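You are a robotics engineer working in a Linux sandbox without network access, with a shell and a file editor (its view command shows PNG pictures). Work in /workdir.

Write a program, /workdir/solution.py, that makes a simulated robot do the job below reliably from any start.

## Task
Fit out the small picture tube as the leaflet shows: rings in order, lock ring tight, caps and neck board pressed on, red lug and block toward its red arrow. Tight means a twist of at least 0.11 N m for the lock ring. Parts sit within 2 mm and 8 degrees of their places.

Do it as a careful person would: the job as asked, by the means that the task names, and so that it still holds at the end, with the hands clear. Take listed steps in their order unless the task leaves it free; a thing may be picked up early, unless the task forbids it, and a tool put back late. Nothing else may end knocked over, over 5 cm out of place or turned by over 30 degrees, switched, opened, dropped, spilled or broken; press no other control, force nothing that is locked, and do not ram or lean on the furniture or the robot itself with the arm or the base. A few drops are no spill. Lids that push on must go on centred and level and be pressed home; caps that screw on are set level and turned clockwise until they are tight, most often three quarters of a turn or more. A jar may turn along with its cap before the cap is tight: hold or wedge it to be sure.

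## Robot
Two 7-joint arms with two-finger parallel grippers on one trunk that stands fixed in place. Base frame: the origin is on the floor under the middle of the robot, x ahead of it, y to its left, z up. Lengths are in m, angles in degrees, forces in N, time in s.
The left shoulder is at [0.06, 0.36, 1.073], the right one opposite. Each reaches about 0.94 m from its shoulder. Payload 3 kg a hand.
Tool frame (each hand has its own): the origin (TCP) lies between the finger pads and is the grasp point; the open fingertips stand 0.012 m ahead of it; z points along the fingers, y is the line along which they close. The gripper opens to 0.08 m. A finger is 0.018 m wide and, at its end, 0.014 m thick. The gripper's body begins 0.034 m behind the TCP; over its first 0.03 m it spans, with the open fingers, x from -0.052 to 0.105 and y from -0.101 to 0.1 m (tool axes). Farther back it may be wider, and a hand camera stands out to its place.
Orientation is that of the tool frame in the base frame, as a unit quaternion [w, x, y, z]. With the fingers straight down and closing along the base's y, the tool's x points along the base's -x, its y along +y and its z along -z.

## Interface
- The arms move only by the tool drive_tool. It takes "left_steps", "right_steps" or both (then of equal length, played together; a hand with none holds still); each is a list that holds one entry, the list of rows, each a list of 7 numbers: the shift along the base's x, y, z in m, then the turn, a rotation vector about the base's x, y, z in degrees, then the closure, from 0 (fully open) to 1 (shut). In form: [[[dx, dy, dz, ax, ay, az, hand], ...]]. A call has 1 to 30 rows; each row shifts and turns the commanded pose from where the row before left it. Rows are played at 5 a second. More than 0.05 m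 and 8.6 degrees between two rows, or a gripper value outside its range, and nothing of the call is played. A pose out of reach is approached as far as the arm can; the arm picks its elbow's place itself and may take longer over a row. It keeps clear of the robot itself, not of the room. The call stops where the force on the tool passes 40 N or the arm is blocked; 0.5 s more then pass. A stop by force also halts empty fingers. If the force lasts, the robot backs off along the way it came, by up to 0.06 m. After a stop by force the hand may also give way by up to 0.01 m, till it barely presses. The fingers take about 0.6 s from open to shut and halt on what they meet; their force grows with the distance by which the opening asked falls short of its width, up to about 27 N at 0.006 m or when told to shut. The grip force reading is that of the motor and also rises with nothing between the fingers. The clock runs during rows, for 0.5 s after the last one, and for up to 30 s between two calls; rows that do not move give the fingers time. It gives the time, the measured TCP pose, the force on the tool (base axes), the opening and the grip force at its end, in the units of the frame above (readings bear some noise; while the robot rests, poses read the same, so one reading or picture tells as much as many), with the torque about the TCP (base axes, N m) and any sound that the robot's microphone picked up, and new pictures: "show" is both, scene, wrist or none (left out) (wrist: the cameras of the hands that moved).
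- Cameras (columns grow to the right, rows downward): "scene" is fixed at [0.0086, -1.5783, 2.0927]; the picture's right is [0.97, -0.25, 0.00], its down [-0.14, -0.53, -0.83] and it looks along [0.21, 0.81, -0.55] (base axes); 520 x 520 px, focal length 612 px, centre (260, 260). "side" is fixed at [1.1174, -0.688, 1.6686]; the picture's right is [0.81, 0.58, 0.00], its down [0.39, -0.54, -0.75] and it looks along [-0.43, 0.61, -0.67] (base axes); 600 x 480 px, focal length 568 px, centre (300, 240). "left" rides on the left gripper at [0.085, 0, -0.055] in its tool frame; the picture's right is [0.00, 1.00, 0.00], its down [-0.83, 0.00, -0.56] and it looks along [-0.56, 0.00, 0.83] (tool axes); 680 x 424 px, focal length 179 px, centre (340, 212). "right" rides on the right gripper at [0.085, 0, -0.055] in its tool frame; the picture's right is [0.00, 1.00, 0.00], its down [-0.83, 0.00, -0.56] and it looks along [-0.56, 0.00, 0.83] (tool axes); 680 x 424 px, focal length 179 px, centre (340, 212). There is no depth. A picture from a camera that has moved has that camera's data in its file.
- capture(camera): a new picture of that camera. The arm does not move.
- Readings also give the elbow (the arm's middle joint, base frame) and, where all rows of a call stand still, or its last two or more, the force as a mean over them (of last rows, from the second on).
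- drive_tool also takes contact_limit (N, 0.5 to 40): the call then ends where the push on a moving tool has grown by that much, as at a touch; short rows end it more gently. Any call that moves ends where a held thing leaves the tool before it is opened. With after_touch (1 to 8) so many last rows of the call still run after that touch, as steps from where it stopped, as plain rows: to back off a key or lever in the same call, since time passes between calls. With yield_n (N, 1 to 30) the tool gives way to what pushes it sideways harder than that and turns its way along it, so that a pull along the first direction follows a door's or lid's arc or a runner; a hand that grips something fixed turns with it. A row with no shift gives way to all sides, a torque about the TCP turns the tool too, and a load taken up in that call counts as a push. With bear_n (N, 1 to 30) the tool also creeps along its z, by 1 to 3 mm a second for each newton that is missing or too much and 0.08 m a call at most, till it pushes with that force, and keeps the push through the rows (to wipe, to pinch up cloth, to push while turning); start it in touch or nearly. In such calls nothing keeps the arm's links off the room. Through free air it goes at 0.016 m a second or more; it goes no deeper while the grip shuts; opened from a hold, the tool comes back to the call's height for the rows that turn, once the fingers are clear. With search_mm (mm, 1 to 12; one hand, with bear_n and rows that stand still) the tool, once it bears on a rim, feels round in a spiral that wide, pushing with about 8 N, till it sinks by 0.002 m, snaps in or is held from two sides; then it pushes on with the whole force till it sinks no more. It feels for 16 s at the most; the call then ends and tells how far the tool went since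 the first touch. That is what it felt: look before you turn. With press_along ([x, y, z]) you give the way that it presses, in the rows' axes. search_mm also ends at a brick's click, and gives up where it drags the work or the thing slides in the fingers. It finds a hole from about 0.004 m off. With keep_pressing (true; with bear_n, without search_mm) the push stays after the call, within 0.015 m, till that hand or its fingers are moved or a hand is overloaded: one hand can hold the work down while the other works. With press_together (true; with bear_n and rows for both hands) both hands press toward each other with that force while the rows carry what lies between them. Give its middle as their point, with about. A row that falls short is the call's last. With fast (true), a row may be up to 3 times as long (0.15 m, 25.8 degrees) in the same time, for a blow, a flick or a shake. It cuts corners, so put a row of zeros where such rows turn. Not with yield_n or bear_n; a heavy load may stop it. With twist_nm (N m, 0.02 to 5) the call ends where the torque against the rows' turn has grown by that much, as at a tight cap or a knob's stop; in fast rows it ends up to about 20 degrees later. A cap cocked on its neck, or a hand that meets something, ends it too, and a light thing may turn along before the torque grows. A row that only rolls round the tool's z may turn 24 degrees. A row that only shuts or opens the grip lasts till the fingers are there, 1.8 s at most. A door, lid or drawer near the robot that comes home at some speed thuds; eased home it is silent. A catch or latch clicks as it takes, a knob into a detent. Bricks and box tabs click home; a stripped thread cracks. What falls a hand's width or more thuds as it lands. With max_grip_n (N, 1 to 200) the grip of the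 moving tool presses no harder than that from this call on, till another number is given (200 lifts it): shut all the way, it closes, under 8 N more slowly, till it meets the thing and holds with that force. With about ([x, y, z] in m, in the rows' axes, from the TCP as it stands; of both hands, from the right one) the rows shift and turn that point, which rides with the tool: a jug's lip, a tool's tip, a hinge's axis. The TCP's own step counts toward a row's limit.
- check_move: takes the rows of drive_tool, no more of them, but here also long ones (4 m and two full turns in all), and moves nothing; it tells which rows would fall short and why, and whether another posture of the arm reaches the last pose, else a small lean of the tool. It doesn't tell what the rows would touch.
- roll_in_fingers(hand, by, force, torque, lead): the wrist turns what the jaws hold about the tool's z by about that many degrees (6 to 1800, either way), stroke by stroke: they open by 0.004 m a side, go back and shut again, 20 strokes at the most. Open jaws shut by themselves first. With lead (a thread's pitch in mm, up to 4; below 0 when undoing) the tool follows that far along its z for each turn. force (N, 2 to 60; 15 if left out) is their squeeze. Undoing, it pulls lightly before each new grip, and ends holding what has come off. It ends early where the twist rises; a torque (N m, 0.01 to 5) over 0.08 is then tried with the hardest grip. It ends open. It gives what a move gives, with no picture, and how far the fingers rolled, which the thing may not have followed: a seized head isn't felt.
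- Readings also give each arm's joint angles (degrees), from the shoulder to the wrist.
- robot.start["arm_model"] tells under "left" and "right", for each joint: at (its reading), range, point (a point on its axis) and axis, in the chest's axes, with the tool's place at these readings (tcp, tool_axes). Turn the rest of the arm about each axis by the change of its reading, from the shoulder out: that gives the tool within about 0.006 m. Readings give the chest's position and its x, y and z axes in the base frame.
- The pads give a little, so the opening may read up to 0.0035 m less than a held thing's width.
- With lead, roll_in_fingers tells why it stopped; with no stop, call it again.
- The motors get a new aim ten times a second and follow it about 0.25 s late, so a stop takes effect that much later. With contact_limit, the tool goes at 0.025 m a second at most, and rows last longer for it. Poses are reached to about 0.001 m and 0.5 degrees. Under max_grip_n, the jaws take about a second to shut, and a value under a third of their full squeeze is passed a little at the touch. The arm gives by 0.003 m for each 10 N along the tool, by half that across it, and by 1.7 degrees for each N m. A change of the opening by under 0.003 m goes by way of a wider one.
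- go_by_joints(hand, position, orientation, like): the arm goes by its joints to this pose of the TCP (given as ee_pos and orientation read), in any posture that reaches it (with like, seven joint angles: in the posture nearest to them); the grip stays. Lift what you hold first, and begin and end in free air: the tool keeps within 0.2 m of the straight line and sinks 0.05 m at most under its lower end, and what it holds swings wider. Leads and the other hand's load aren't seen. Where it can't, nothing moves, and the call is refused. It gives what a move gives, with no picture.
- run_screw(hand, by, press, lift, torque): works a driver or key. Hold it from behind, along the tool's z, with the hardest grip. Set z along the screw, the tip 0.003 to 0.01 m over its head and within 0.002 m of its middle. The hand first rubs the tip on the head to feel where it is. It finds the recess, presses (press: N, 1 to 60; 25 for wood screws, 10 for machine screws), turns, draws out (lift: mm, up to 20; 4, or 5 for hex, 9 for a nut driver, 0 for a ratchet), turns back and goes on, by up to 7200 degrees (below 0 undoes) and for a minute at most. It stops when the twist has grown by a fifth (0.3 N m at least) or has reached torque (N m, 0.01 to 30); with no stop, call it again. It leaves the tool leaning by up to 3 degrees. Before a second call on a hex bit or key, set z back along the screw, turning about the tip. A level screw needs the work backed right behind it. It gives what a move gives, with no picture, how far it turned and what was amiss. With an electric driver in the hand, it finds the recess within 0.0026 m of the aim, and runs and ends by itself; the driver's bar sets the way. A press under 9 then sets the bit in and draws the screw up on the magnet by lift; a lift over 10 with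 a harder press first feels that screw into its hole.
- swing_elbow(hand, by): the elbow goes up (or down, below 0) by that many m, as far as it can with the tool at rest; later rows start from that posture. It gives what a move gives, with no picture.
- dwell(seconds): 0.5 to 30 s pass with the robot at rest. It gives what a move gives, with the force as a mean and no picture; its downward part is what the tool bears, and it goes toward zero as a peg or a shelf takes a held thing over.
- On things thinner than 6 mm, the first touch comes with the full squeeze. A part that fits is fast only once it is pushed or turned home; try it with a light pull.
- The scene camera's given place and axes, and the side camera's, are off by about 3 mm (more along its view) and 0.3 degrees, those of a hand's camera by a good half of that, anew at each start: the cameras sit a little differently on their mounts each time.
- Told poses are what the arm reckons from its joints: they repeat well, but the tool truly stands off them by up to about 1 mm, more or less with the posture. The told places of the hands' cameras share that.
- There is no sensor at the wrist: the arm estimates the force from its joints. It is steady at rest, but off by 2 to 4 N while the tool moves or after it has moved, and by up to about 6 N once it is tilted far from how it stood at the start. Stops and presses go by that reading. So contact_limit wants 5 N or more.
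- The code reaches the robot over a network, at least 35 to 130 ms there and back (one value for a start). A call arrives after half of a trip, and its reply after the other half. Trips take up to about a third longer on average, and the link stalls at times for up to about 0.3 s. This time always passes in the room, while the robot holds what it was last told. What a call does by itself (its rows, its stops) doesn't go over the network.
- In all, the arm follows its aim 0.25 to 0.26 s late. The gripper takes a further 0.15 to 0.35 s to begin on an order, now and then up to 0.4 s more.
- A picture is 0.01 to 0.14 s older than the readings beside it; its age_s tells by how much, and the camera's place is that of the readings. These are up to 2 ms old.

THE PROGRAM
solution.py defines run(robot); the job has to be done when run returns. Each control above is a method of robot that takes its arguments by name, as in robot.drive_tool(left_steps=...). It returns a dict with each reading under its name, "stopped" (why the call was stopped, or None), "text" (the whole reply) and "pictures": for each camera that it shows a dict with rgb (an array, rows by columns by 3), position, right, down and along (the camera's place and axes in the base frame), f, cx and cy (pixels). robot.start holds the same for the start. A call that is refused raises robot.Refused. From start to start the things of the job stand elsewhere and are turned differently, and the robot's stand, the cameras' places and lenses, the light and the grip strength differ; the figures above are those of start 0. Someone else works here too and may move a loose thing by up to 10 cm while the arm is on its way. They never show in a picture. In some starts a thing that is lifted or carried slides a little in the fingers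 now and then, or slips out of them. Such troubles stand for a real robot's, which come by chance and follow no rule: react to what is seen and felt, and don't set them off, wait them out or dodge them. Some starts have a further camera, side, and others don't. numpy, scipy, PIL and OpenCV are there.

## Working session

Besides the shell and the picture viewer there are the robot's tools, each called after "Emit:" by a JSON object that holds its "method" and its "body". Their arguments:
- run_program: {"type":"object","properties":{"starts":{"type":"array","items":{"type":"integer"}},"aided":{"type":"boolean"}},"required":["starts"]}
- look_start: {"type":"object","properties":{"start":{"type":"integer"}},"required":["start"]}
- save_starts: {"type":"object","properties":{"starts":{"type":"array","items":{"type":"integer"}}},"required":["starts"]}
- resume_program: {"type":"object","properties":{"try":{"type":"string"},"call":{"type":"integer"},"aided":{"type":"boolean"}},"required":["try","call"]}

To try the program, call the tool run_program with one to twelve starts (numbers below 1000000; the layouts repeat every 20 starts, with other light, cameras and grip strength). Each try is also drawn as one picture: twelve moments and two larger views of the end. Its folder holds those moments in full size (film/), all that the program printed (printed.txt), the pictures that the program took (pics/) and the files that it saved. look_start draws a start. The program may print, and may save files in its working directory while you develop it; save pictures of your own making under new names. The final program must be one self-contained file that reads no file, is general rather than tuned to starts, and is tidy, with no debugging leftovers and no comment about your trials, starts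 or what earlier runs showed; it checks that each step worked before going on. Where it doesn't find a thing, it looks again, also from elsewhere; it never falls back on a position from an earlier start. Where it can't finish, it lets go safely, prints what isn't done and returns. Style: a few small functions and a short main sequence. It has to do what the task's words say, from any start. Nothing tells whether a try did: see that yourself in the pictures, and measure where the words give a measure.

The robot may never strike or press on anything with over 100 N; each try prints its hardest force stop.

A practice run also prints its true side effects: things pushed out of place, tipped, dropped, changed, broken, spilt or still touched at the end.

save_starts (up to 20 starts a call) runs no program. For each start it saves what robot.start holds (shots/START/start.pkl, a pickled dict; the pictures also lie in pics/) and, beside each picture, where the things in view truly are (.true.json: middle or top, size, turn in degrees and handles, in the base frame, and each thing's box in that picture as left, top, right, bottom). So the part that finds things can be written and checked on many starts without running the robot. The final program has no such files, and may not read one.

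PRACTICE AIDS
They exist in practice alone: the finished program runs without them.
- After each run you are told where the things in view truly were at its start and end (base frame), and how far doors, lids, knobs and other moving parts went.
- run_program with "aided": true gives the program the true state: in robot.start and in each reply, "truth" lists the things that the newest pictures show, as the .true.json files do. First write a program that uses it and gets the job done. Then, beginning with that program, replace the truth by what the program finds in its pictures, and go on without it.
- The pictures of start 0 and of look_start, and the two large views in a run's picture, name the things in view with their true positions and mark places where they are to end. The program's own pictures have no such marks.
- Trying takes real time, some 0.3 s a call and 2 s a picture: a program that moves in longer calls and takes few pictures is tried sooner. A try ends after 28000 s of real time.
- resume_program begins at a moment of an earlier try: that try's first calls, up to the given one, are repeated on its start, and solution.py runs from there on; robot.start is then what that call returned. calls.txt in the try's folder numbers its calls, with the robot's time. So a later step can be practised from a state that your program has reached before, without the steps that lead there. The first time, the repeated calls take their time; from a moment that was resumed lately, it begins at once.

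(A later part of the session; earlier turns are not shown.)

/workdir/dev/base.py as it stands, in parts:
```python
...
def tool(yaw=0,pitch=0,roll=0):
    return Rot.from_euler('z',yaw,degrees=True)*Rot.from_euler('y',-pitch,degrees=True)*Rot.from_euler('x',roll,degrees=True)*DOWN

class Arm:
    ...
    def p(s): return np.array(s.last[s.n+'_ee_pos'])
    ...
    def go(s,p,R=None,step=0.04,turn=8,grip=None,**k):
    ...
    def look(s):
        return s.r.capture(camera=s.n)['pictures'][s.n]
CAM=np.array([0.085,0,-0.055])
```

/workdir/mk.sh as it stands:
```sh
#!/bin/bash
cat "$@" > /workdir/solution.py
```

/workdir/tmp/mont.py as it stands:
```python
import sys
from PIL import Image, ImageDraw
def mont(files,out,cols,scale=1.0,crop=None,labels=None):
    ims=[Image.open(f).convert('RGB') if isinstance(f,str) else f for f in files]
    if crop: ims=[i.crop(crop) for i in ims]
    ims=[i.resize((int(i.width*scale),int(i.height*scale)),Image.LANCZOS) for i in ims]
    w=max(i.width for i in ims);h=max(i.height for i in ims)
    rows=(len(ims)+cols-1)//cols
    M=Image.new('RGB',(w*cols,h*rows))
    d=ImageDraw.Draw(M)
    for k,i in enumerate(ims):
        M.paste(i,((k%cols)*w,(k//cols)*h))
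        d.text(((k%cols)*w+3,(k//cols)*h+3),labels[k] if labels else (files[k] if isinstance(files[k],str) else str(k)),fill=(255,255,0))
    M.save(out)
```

View /workdir/tmp/a.png

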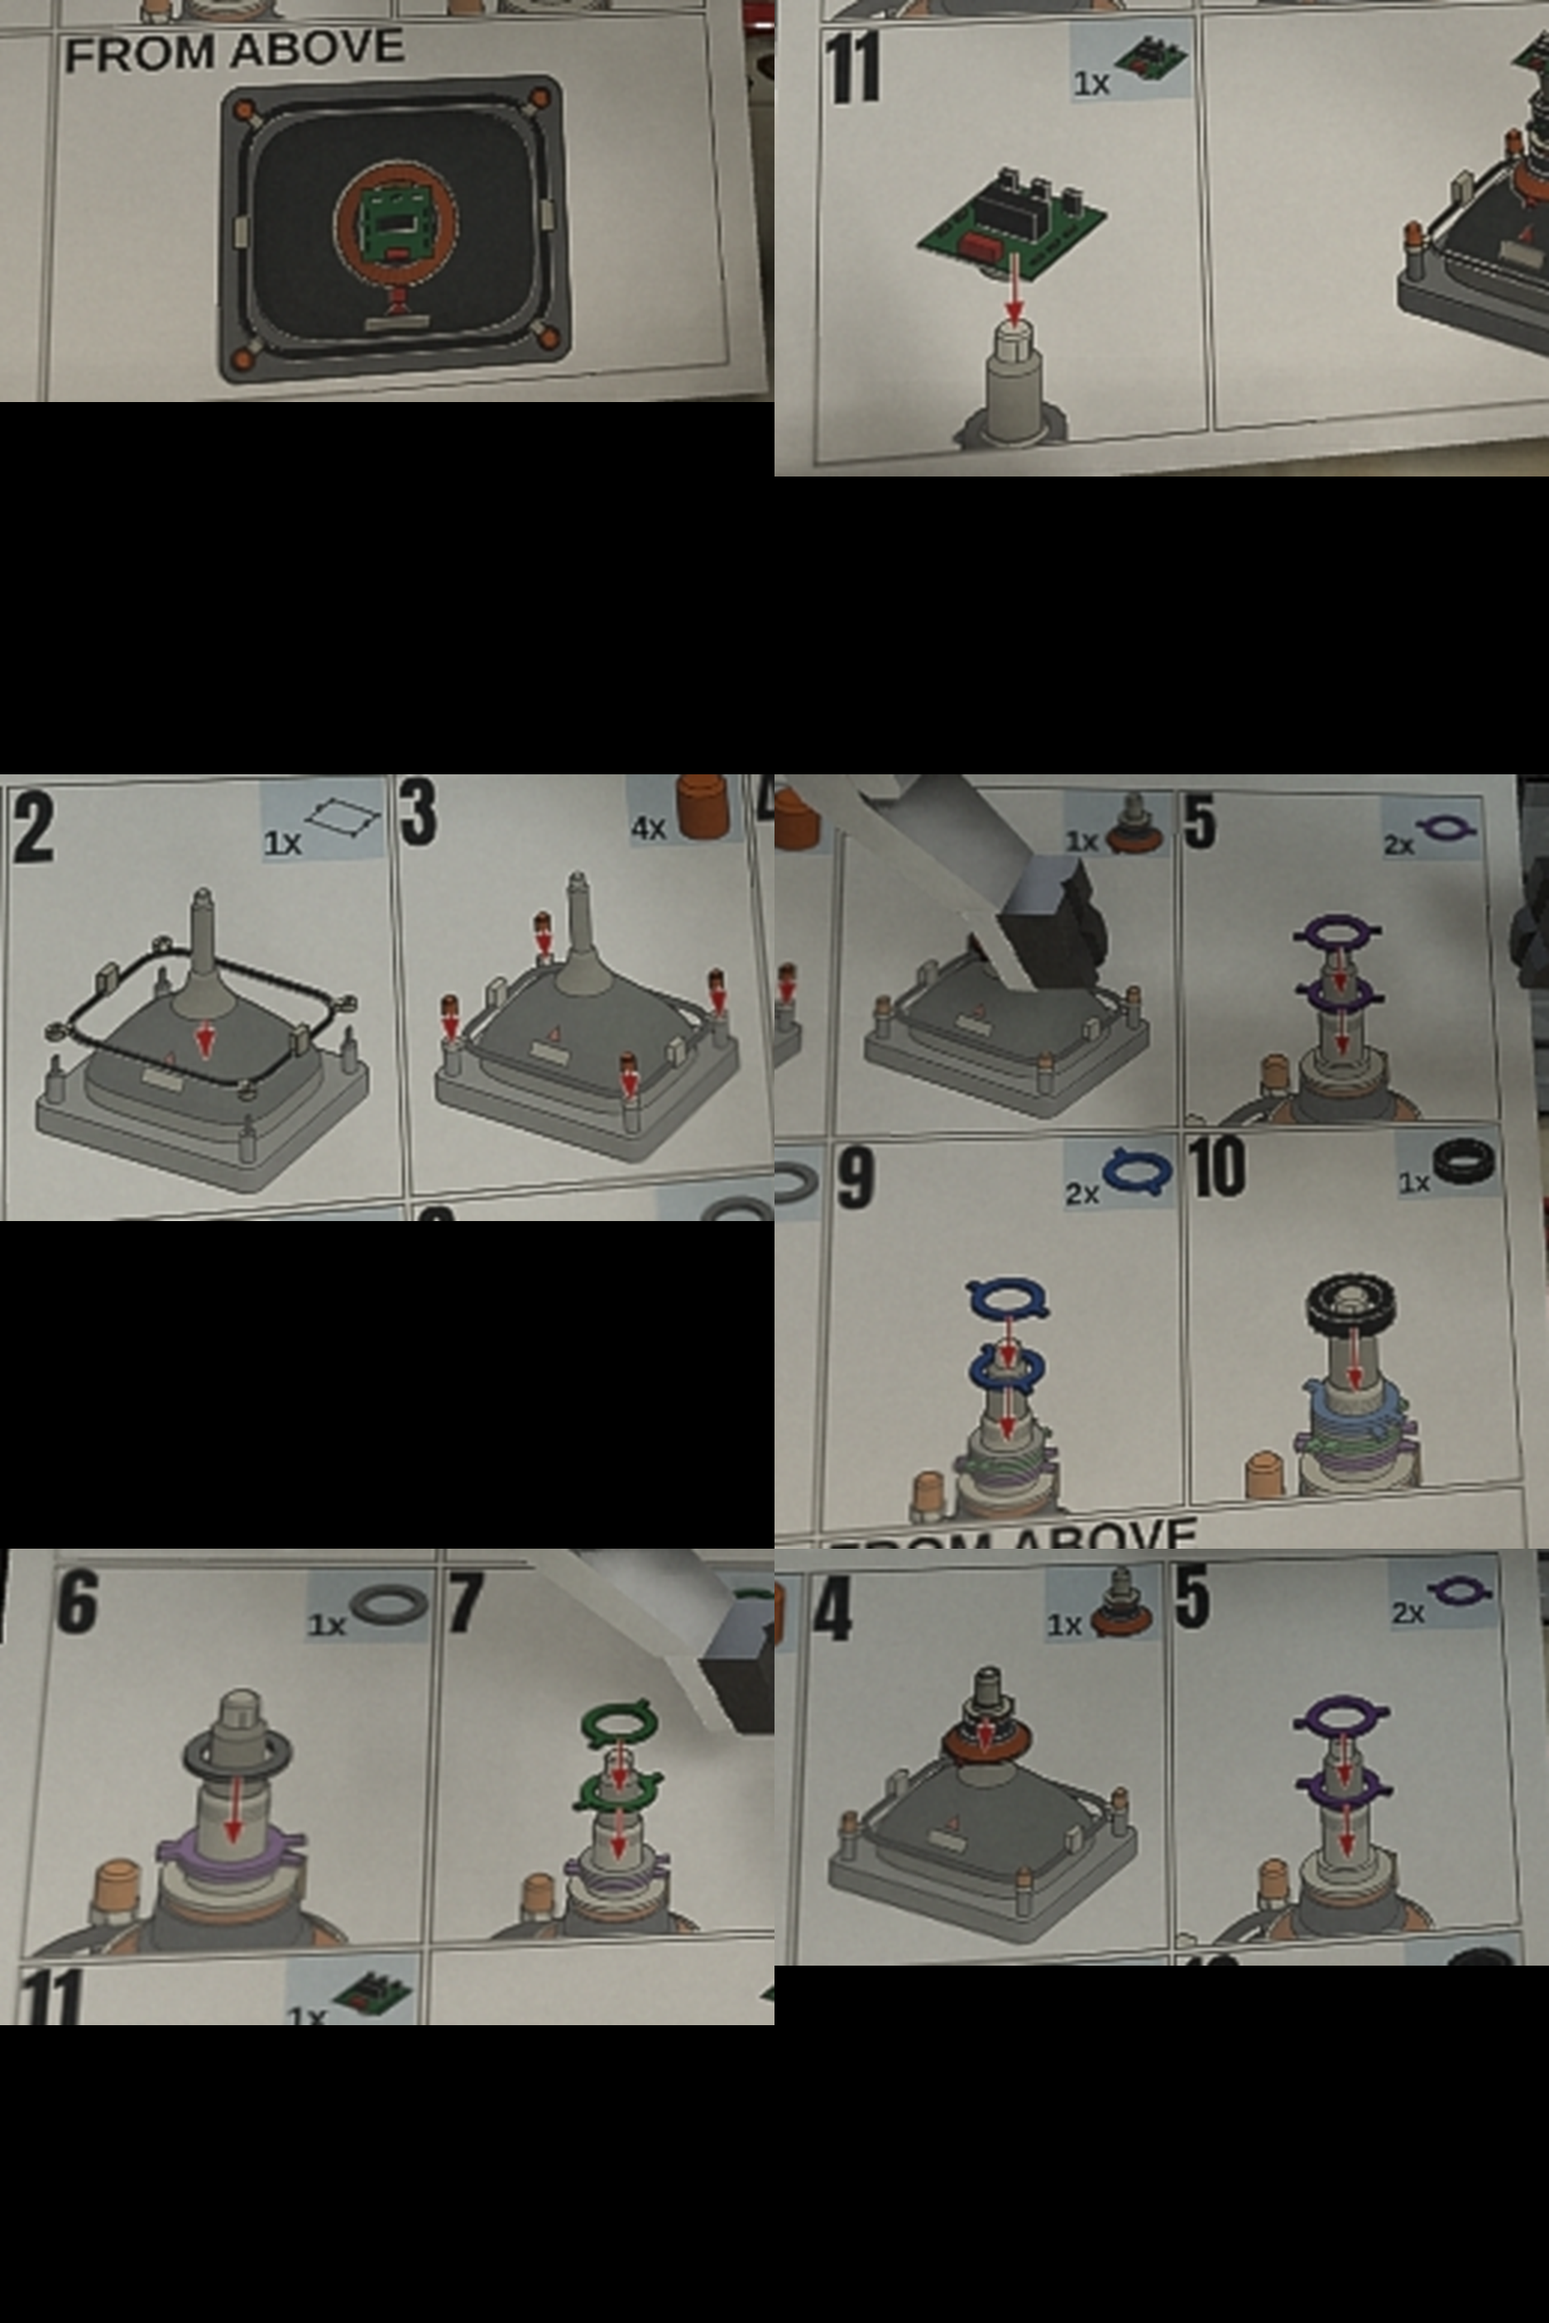

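View /workdir/tmp/b.png

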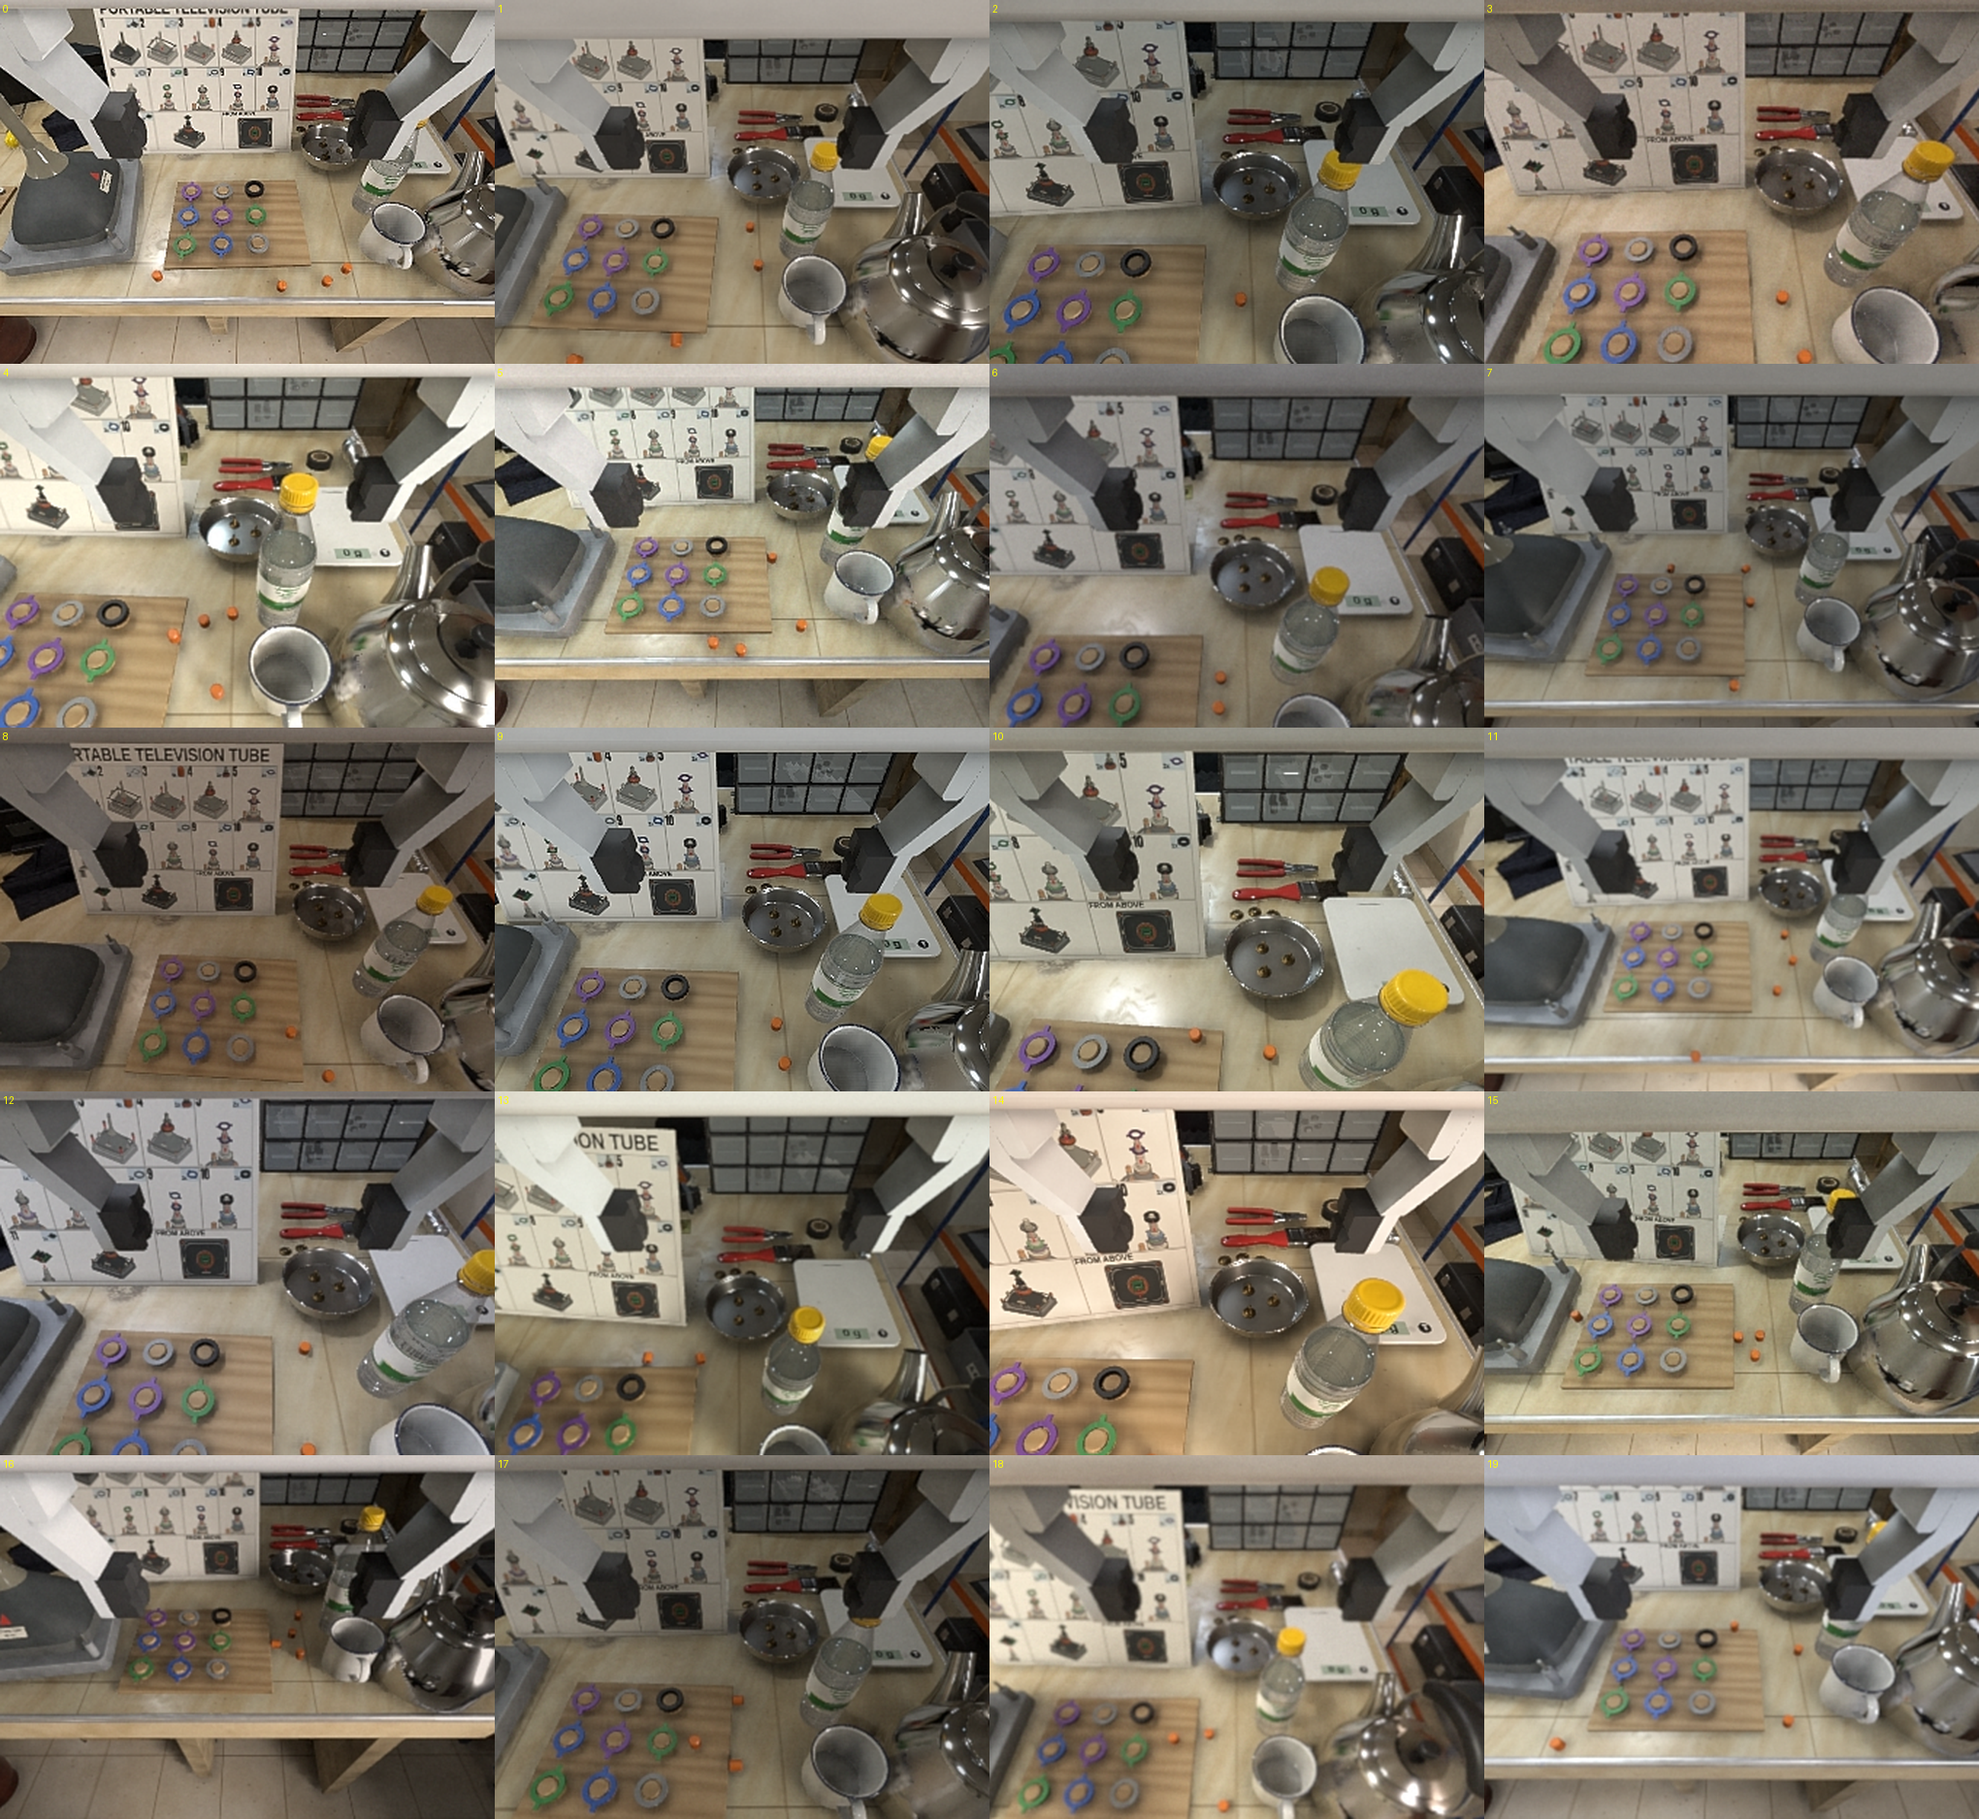

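```bash
cd /workdir; python3 - <<'E'
import json,glob,collections
names=collections.Counter()
for i in range(20):
    seen={}
    for f in glob.glob(f'shots/{i}/pics/*.true.json'):
        for t in json.load(open(f))['things']:
            seen[(t['name'],tuple(t['centre']))]=t
    for k,t in seen.items(): names[t['name']]+=1
    import pickle
    s=pickle.load(open(f'shots/{i}/start.pkl','rb'))
    print(i,[(t['tilt'],t['yaw']) for t in seen.values() if t['tilt']], s['left_ee_pos'],s['right_ee_pos'],[(c,p['f'],p['rgb'].shape) for c,p in s['pictures'].items()], s['chest position'])
print(names)
E
cat > dev/e2.py <<'E'
def run(robot):
    a=Arm(robot,'right'); l=Arm(robot,'left')
    a.go([0.35,-0.4,1.3])
    def view(tgt,dist,yaw,pitch):
        R=tool(yaw,pitch)
        d=R.apply([-0.70,0,0.714])
        c=np.array(tgt)-d*dist
        r=l.go(c-R.apply(CAM),R)
        l.look()
        print(np.round(l.p,3))
    l.go([0.4,0.45,1.3])
    view([0.512,0.463,0.92],0.3,0,-40)
    view([0.512,0.463,0.92],0.24,0,0)
    view([0.509,0.505,0.955],0.17,0,30)
    view([0.509,0.505,0.955],0.17,0,55)
    view([0.509,0.505,0.96],0.18,0,-30)
    view([0.514,0.42,0.92],0.17,0,-30)
    view([0.514,0.42,0.92],0.15,0,25)
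    view([0.514,0.42,0.92],0.17,30,45)
    l.go(l.p+[0,0,0.15])
    l.go([0.4,0.3,1.3],tool(0,0))
    view([0.538,0.134,1.1],0.25,0,-30)
    view([0.538,0.134,1.16],0.14,0,0)
    view([0.538,0.134,1.14],0.14,0,40)
    view([0.538,0.134,1.05],0.22,0,40)
    view([0.45,0.24,0.95],0.16,0,30)
    l.go([0.35,0.45,1.3],tool(0,0))
    l=a
    view([0.53,-0.153,0.92],0.2,0,0)
    view([0.462,-0.153,0.92],0.15,0,30)
    view([0.598,-0.221,0.92],0.14,0,0)
    view([0.403,-0.245,0.91],0.14,0,20)
E
./mk.sh dev/base.py dev/e2.py
```

```text
0 [] [0.5594, 0.1069, 1.2548] [0.5021, -0.2469, 1.2781] [('scene', 611.6, (520, 520, 3)), ('right', 178.6, (424, 680, 3)), ('left', 178.6, (424, 680, 3)), ('side', 568.3, (480, 600, 3))] [0.0, -0.0001, 1.073]
1 [(87, 99.0)] [0.5379, 0.2393, 1.2471] [0.6237, -0.2565, 1.2504] [('scene', 487.0, (520, 520, 3)), ('right', 178.6, (424, 680, 3)), ('left', 178.6, (424, 680, 3)), ('side', 459.4, (480, 600, 3))] [0.0001, 0.0001, 1.0731]
2 [] [0.554, 0.0803, 1.2464] [0.5035, -0.3678, 1.202] [('scene', 701.2, (520, 520, 3)), ('right', 178.6, (424, 680, 3)), ('left', 178.6, (424, 680, 3)), ('side', 415.7, (480, 600, 3))] [-0.0001, 0.0001, 1.0731]
3 [] [0.444, 0.3035, 1.1978] [0.6462, -0.1374, 1.2024] [('scene', 521.5, (520, 520, 3)), ('right', 178.6, (424, 680, 3)), ('left', 178.6, (424, 680, 3)), ('side', 471.0, (480, 600, 3))] [0.0001, -0.0, 1.0731]
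4 [] [0.6191, 0.2189, 1.2801] [0.6219, -0.3102, 1.1879] [('scene', 564.7, (520, 520, 3)), ('right', 178.6, (424, 680, 3)), ('left', 178.6, (424, 680, 3)), ('side', 659.4, (480, 600, 3))] [-0.0001, -0.0001, 1.0731]
5 [] [0.487, 0.2058, 1.2102] [0.5147, -0.1686, 1.2254] [('scene', 542.5, (520, 520, 3)), ('right', 178.6, (424, 680, 3)), ('left', 178.6, (424, 680, 3)), ('side', 462.0, (480, 600, 3))] [0.0002, -0.0001, 1.073]
6 [] [0.5347, 0.1785, 1.245] [0.6343, -0.2741, 1.2336] [('scene', 589.1, (520, 520, 3)), ('right', 178.6, (424, 680, 3)), ('left', 178.6, (424, 680, 3)), ('side', 456.3, (480, 600, 3))] [0.0, -0.0001, 1.0728]
7 [(90, -93.0), (87, 45.0)] [0.5482, 0.3796, 1.2831] [0.4635, -0.1445, 1.281] [('scene', 463.2, (520, 520, 3)), ('right', 178.6, (424, 680, 3)), ('left', 178.6, (424, 680, 3)), ('side', 451.3, (480, 600, 3))] [-0.0001, 0.0001, 1.073]
8 [] [0.6081, 0.2443, 1.2442] [0.4867, -0.1783, 1.2692] [('scene', 495.4, (520, 520, 3)), ('right', 178.6, (424, 680, 3)), ('left', 178.6, (424, 680, 3)), ('side', 441.8, (480, 600, 3))] [-0.0001, -0.0001, 1.073]
9 [] [0.5821, 0.2746, 1.287] [0.6467, -0.2258, 1.2241] [('scene', 443.6, (520, 520, 3)), ('right', 178.6, (424, 680, 3)), ('left', 178.6, (424, 680, 3)), ('side', 464.7, (480, 600, 3))] [0.0001, 0.0001, 1.073]
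10 [] [0.4916, 0.1636, 1.2297] [0.6011, -0.2449, 1.1969] [('scene', 493.4, (520, 520, 3)), ('right', 178.6, (424, 680, 3)), ('left', 178.6, (424, 680, 3)), ('side', 459.8, (480, 600, 3))] [0.0001, -0.0, 1.0732]
11 [] [0.4642, 0.1397, 1.2845] [0.5022, -0.2109, 1.2856] [('scene', 519.1, (520, 520, 3)), ('right', 178.6, (424, 680, 3)), ('left', 178.6, (424, 680, 3)), ('side', 622.4, (480, 600, 3))] [-0.0001, 0.0, 1.0732]
12 [] [0.5363, 0.3005, 1.2228] [0.6258, -0.1698, 1.1962] [('scene', 605.6, (520, 520, 3)), ('right', 178.6, (424, 680, 3)), ('left', 178.6, (424, 680, 3)), ('side', 525.2, (480, 600, 3))] [-0.0001, 0.0001, 1.0728]
13 [(87, 95.0), (87, 110.0)] [0.5325, 0.2621, 1.272] [0.5872, -0.3439, 1.2539] [('scene', 357.6, (520, 520, 3)), ('right', 178.6, (424, 680, 3)), ('left', 178.6, (424, 680, 3)), ('side', 460.6, (480, 600, 3))] [-0.0002, -0.0001, 1.0729]
14 [] [0.6363, 0.2727, 1.2732] [0.5696, -0.2655, 1.1818] [('scene', 595.7, (520, 520, 3)), ('right', 178.6, (424, 680, 3)), ('left', 178.6, (424, 680, 3)), ('side', 469.2, (480, 600, 3))] [0.0002, -0.0001, 1.0729]
15 [] [0.5288, 0.0963, 1.25] [0.5089, -0.3154, 1.2333] [('scene', 714.3, (520, 520, 3)), ('right', 178.6, (424, 680, 3)), ('left', 178.6, (424, 680, 3)), ('side', 436.5, (480, 600, 3))] [-0.0, -0.0, 1.0731]
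16 [(87, -15.0)] [0.5596, 0.2071, 1.1789] [0.4532, -0.2745, 1.225] [('scene', 498.5, (520, 520, 3)), ('right', 178.6, (424, 680, 3)), ('left', 178.6, (424, 680, 3)), ('side', 449.2, (480, 600, 3))] [-0.0001, -0.0001, 1.0729]
17 [(87, 3.0), (87, 178.0)] [0.6234, 0.2348, 1.2631] [0.5636, -0.2319, 1.2173] [('scene', 714.3, (520, 520, 3)), ('right', 178.6, (424, 680, 3)), ('left', 178.6, (424, 680, 3)), ('side', 450.1, (480, 600, 3))] [-0.0001, 0.0001, 1.0728]
18 [] [0.5776, 0.2416, 1.1857] [0.553, -0.2912, 1.2715] [('scene', 600.5, (520, 520, 3)), ('right', 178.6, (424, 680, 3)), ('left', 178.6, (424, 680, 3)), ('side', 439.4, (480, 600, 3))] [0.0001, 0.0001, 1.073]
19 [] [0.5989, 0.1685, 1.279] [0.4855, -0.2654, 1.2085] [('scene', 479.8, (520, 520, 3)), ('right', 178.6, (424, 680, 3)), ('left', 178.6, (424, 680, 3)), ('side', 453.4, (480, 600, 3))] [-0.0002, -0.0001, 1.073]
Counter({'magnet ring': 120, 'push-on cap': 80, 'spacer ring': 40, 'small picture tube': 20, 'degaussing coil': 20, 'small yoke': 20, 'lock ring': 20})
```

Emit:
{"method": "run_program", "body": {"starts": [2]}}

```text
start 2: the program ran to its end; ended at 46 s after 39 calls; force stops 3, the hardest at 48 N; side effects: none; picture: runs/004_start2/film.png
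truly, at the start (base frame, m): small picture tube middle [0.538, 0.134, 1.031], turned -85.0 degrees; degaussing coil middle [0.512, 0.463, 0.92], turned -88.0 degrees; small yoke middle [0.509, 0.505, 0.955], turned -88.0 degrees; magnet ring middle [0.53, -0.153, 0.919], turned -9.0 degrees; magnet ring middle [0.598, -0.085, 0.919], turned 0.0 degrees; spacer ring middle [0.462, -0.221, 0.919], turned -90.0 degrees; magnet ring middle [0.462, -0.085, 0.919], turned -9.0 degrees; magnet ring middle [0.53, -0.221, 0.919], turned 0.0 degrees; spacer ring middle [0.598, -0.153, 0.919], turned -90.0 degrees; magnet ring middle [0.53, -0.085, 0.919], turned -9.0 degrees; magnet ring middle [0.462, -0.153, 0.919], turned 0.0 degrees; push-on cap middle [0.403, -0.245, 0.908], turned -169.0 degrees; push-on cap middle [0.549, -0.372, 0.908], turned 142.0 degrees; push-on cap middle [0.415, -0.349, 0.908], turned -163.0 degrees; push-on cap middle [0.385, -0.113, 0.908], turned 41.0 degrees; lock ring middle [0.598, -0.221, 0.923], turned -90.0 degrees
truly, at the end (base frame, m): small picture tube middle [0.538, 0.134, 1.031], turned -85.0 degrees; degaussing coil middle [0.512, 0.463, 0.92], turned -88.0 degrees; small yoke middle [0.491, 0.463, 0.955], turned -88.0 degrees; magnet ring middle [0.53, -0.153, 0.919], turned -9.0 degrees; magnet ring middle [0.598, -0.085, 0.919], turned 0.0 degrees; spacer ring middle [0.462, -0.221, 0.919], turned -90.0 degrees; magnet ring middle [0.462, -0.085, 0.919], turned -9.0 degrees; magnet ring middle [0.53, -0.221, 0.919], turned 0.0 degrees; spacer ring middle [0.598, -0.153, 0.919], turned -90.0 degrees; magnet ring middle [0.53, -0.085, 0.919], turned -9.0 degrees; magnet ring middle [0.462, -0.153, 0.919], turned 0.0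 degrees; push-on cap middle [0.403, -0.245, 0.908], turned -169.0 degrees; push-on cap middle [0.549, -0.372, 0.908], turned 142.0 degrees; push-on cap middle [0.415, -0.349, 0.908], turned -163.0 degrees; push-on cap middle [0.385, -0.113, 0.908], turned 41.0 degrees; lock ring middle [0.598, -0.221, 0.923], turned -90.0 degrees
[0.517 0.464 1.123]
[0.43  0.462 1.037]
[0.447 0.505 0.995]
[0.435 0.505 0.965]
[0.51  0.505 1.044]
STOP stopped in row 3 (left hand): the force on the tool passed its limit at 40 N (the readings are from after the stop); the commanded pose is now the measured one
[0.52  0.428 1.009]
STOP stopped in row 4 (left hand): the force on the tool passed its limit at 48 N (the readings are from after the stop); the commanded pose is now the measured one
[0.512 0.428 1.011]
STOP stopped in row 4 (left hand): the force on the tool passed its limit at 47 N (the readings are from after the stop); the commanded pose is now the measured one
[0.503 0.418 1.009]
[0.521 0.135 1.251]
[0.525 0.133 1.205]
[0.5   0.135 1.166]
[0.419 0.134 1.084]
[0.397 0.24  0.986]
[ 0.476 -0.153  1.008]
[ 0.418 -0.153  0.955]
[ 0.586 -0.222  0.965]
[ 0.375 -0.245  0.948]
```

```bash
cd /workdir; python3 -c "
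import sys,glob; sys.path.insert(0,'tmp')
from mont import mont
from PIL import Image
fs=sorted(glob.glob('runs/004_start2/pics/*.png'))[4:]
print(fs)
mont([Image.open(f).rotate(180) for f in fs[:8]],'tmp/a.png',2,1.5,labels=fs[:8],crop=(0,60,680,424))
mont([Image.open(f).rotate(180) for f in fs[8:]],'tmp/b.png',2,1.5,labels=fs[8:],crop=(0,60,680,424))
"
```

```text
['runs/004_start2/pics/005_left.png', 'runs/004_start2/pics/007_left.png', 'runs/004_start2/pics/009_left.png', 'runs/004_start2/pics/012_left.png', 'runs/004_start2/pics/014_left.png', 'runs/004_start2/pics/016_left.png', 'runs/004_start2/pics/019_left.png', 'runs/004_start2/pics/021_left.png', 'runs/004_start2/pics/026_left.png', 'runs/004_start2/pics/028_left.png', 'runs/004_start2/pics/030_left.png', 'runs/004_start2/pics/033_left.png', 'runs/004_start2/pics/035_left.png', 'runs/004_start2/pics/039_right.png', 'runs/004_start2/pics/041_right.png', 'runs/004_start2/pics/043_right.png', 'runs/004_start2/pics/046_right.png']
```

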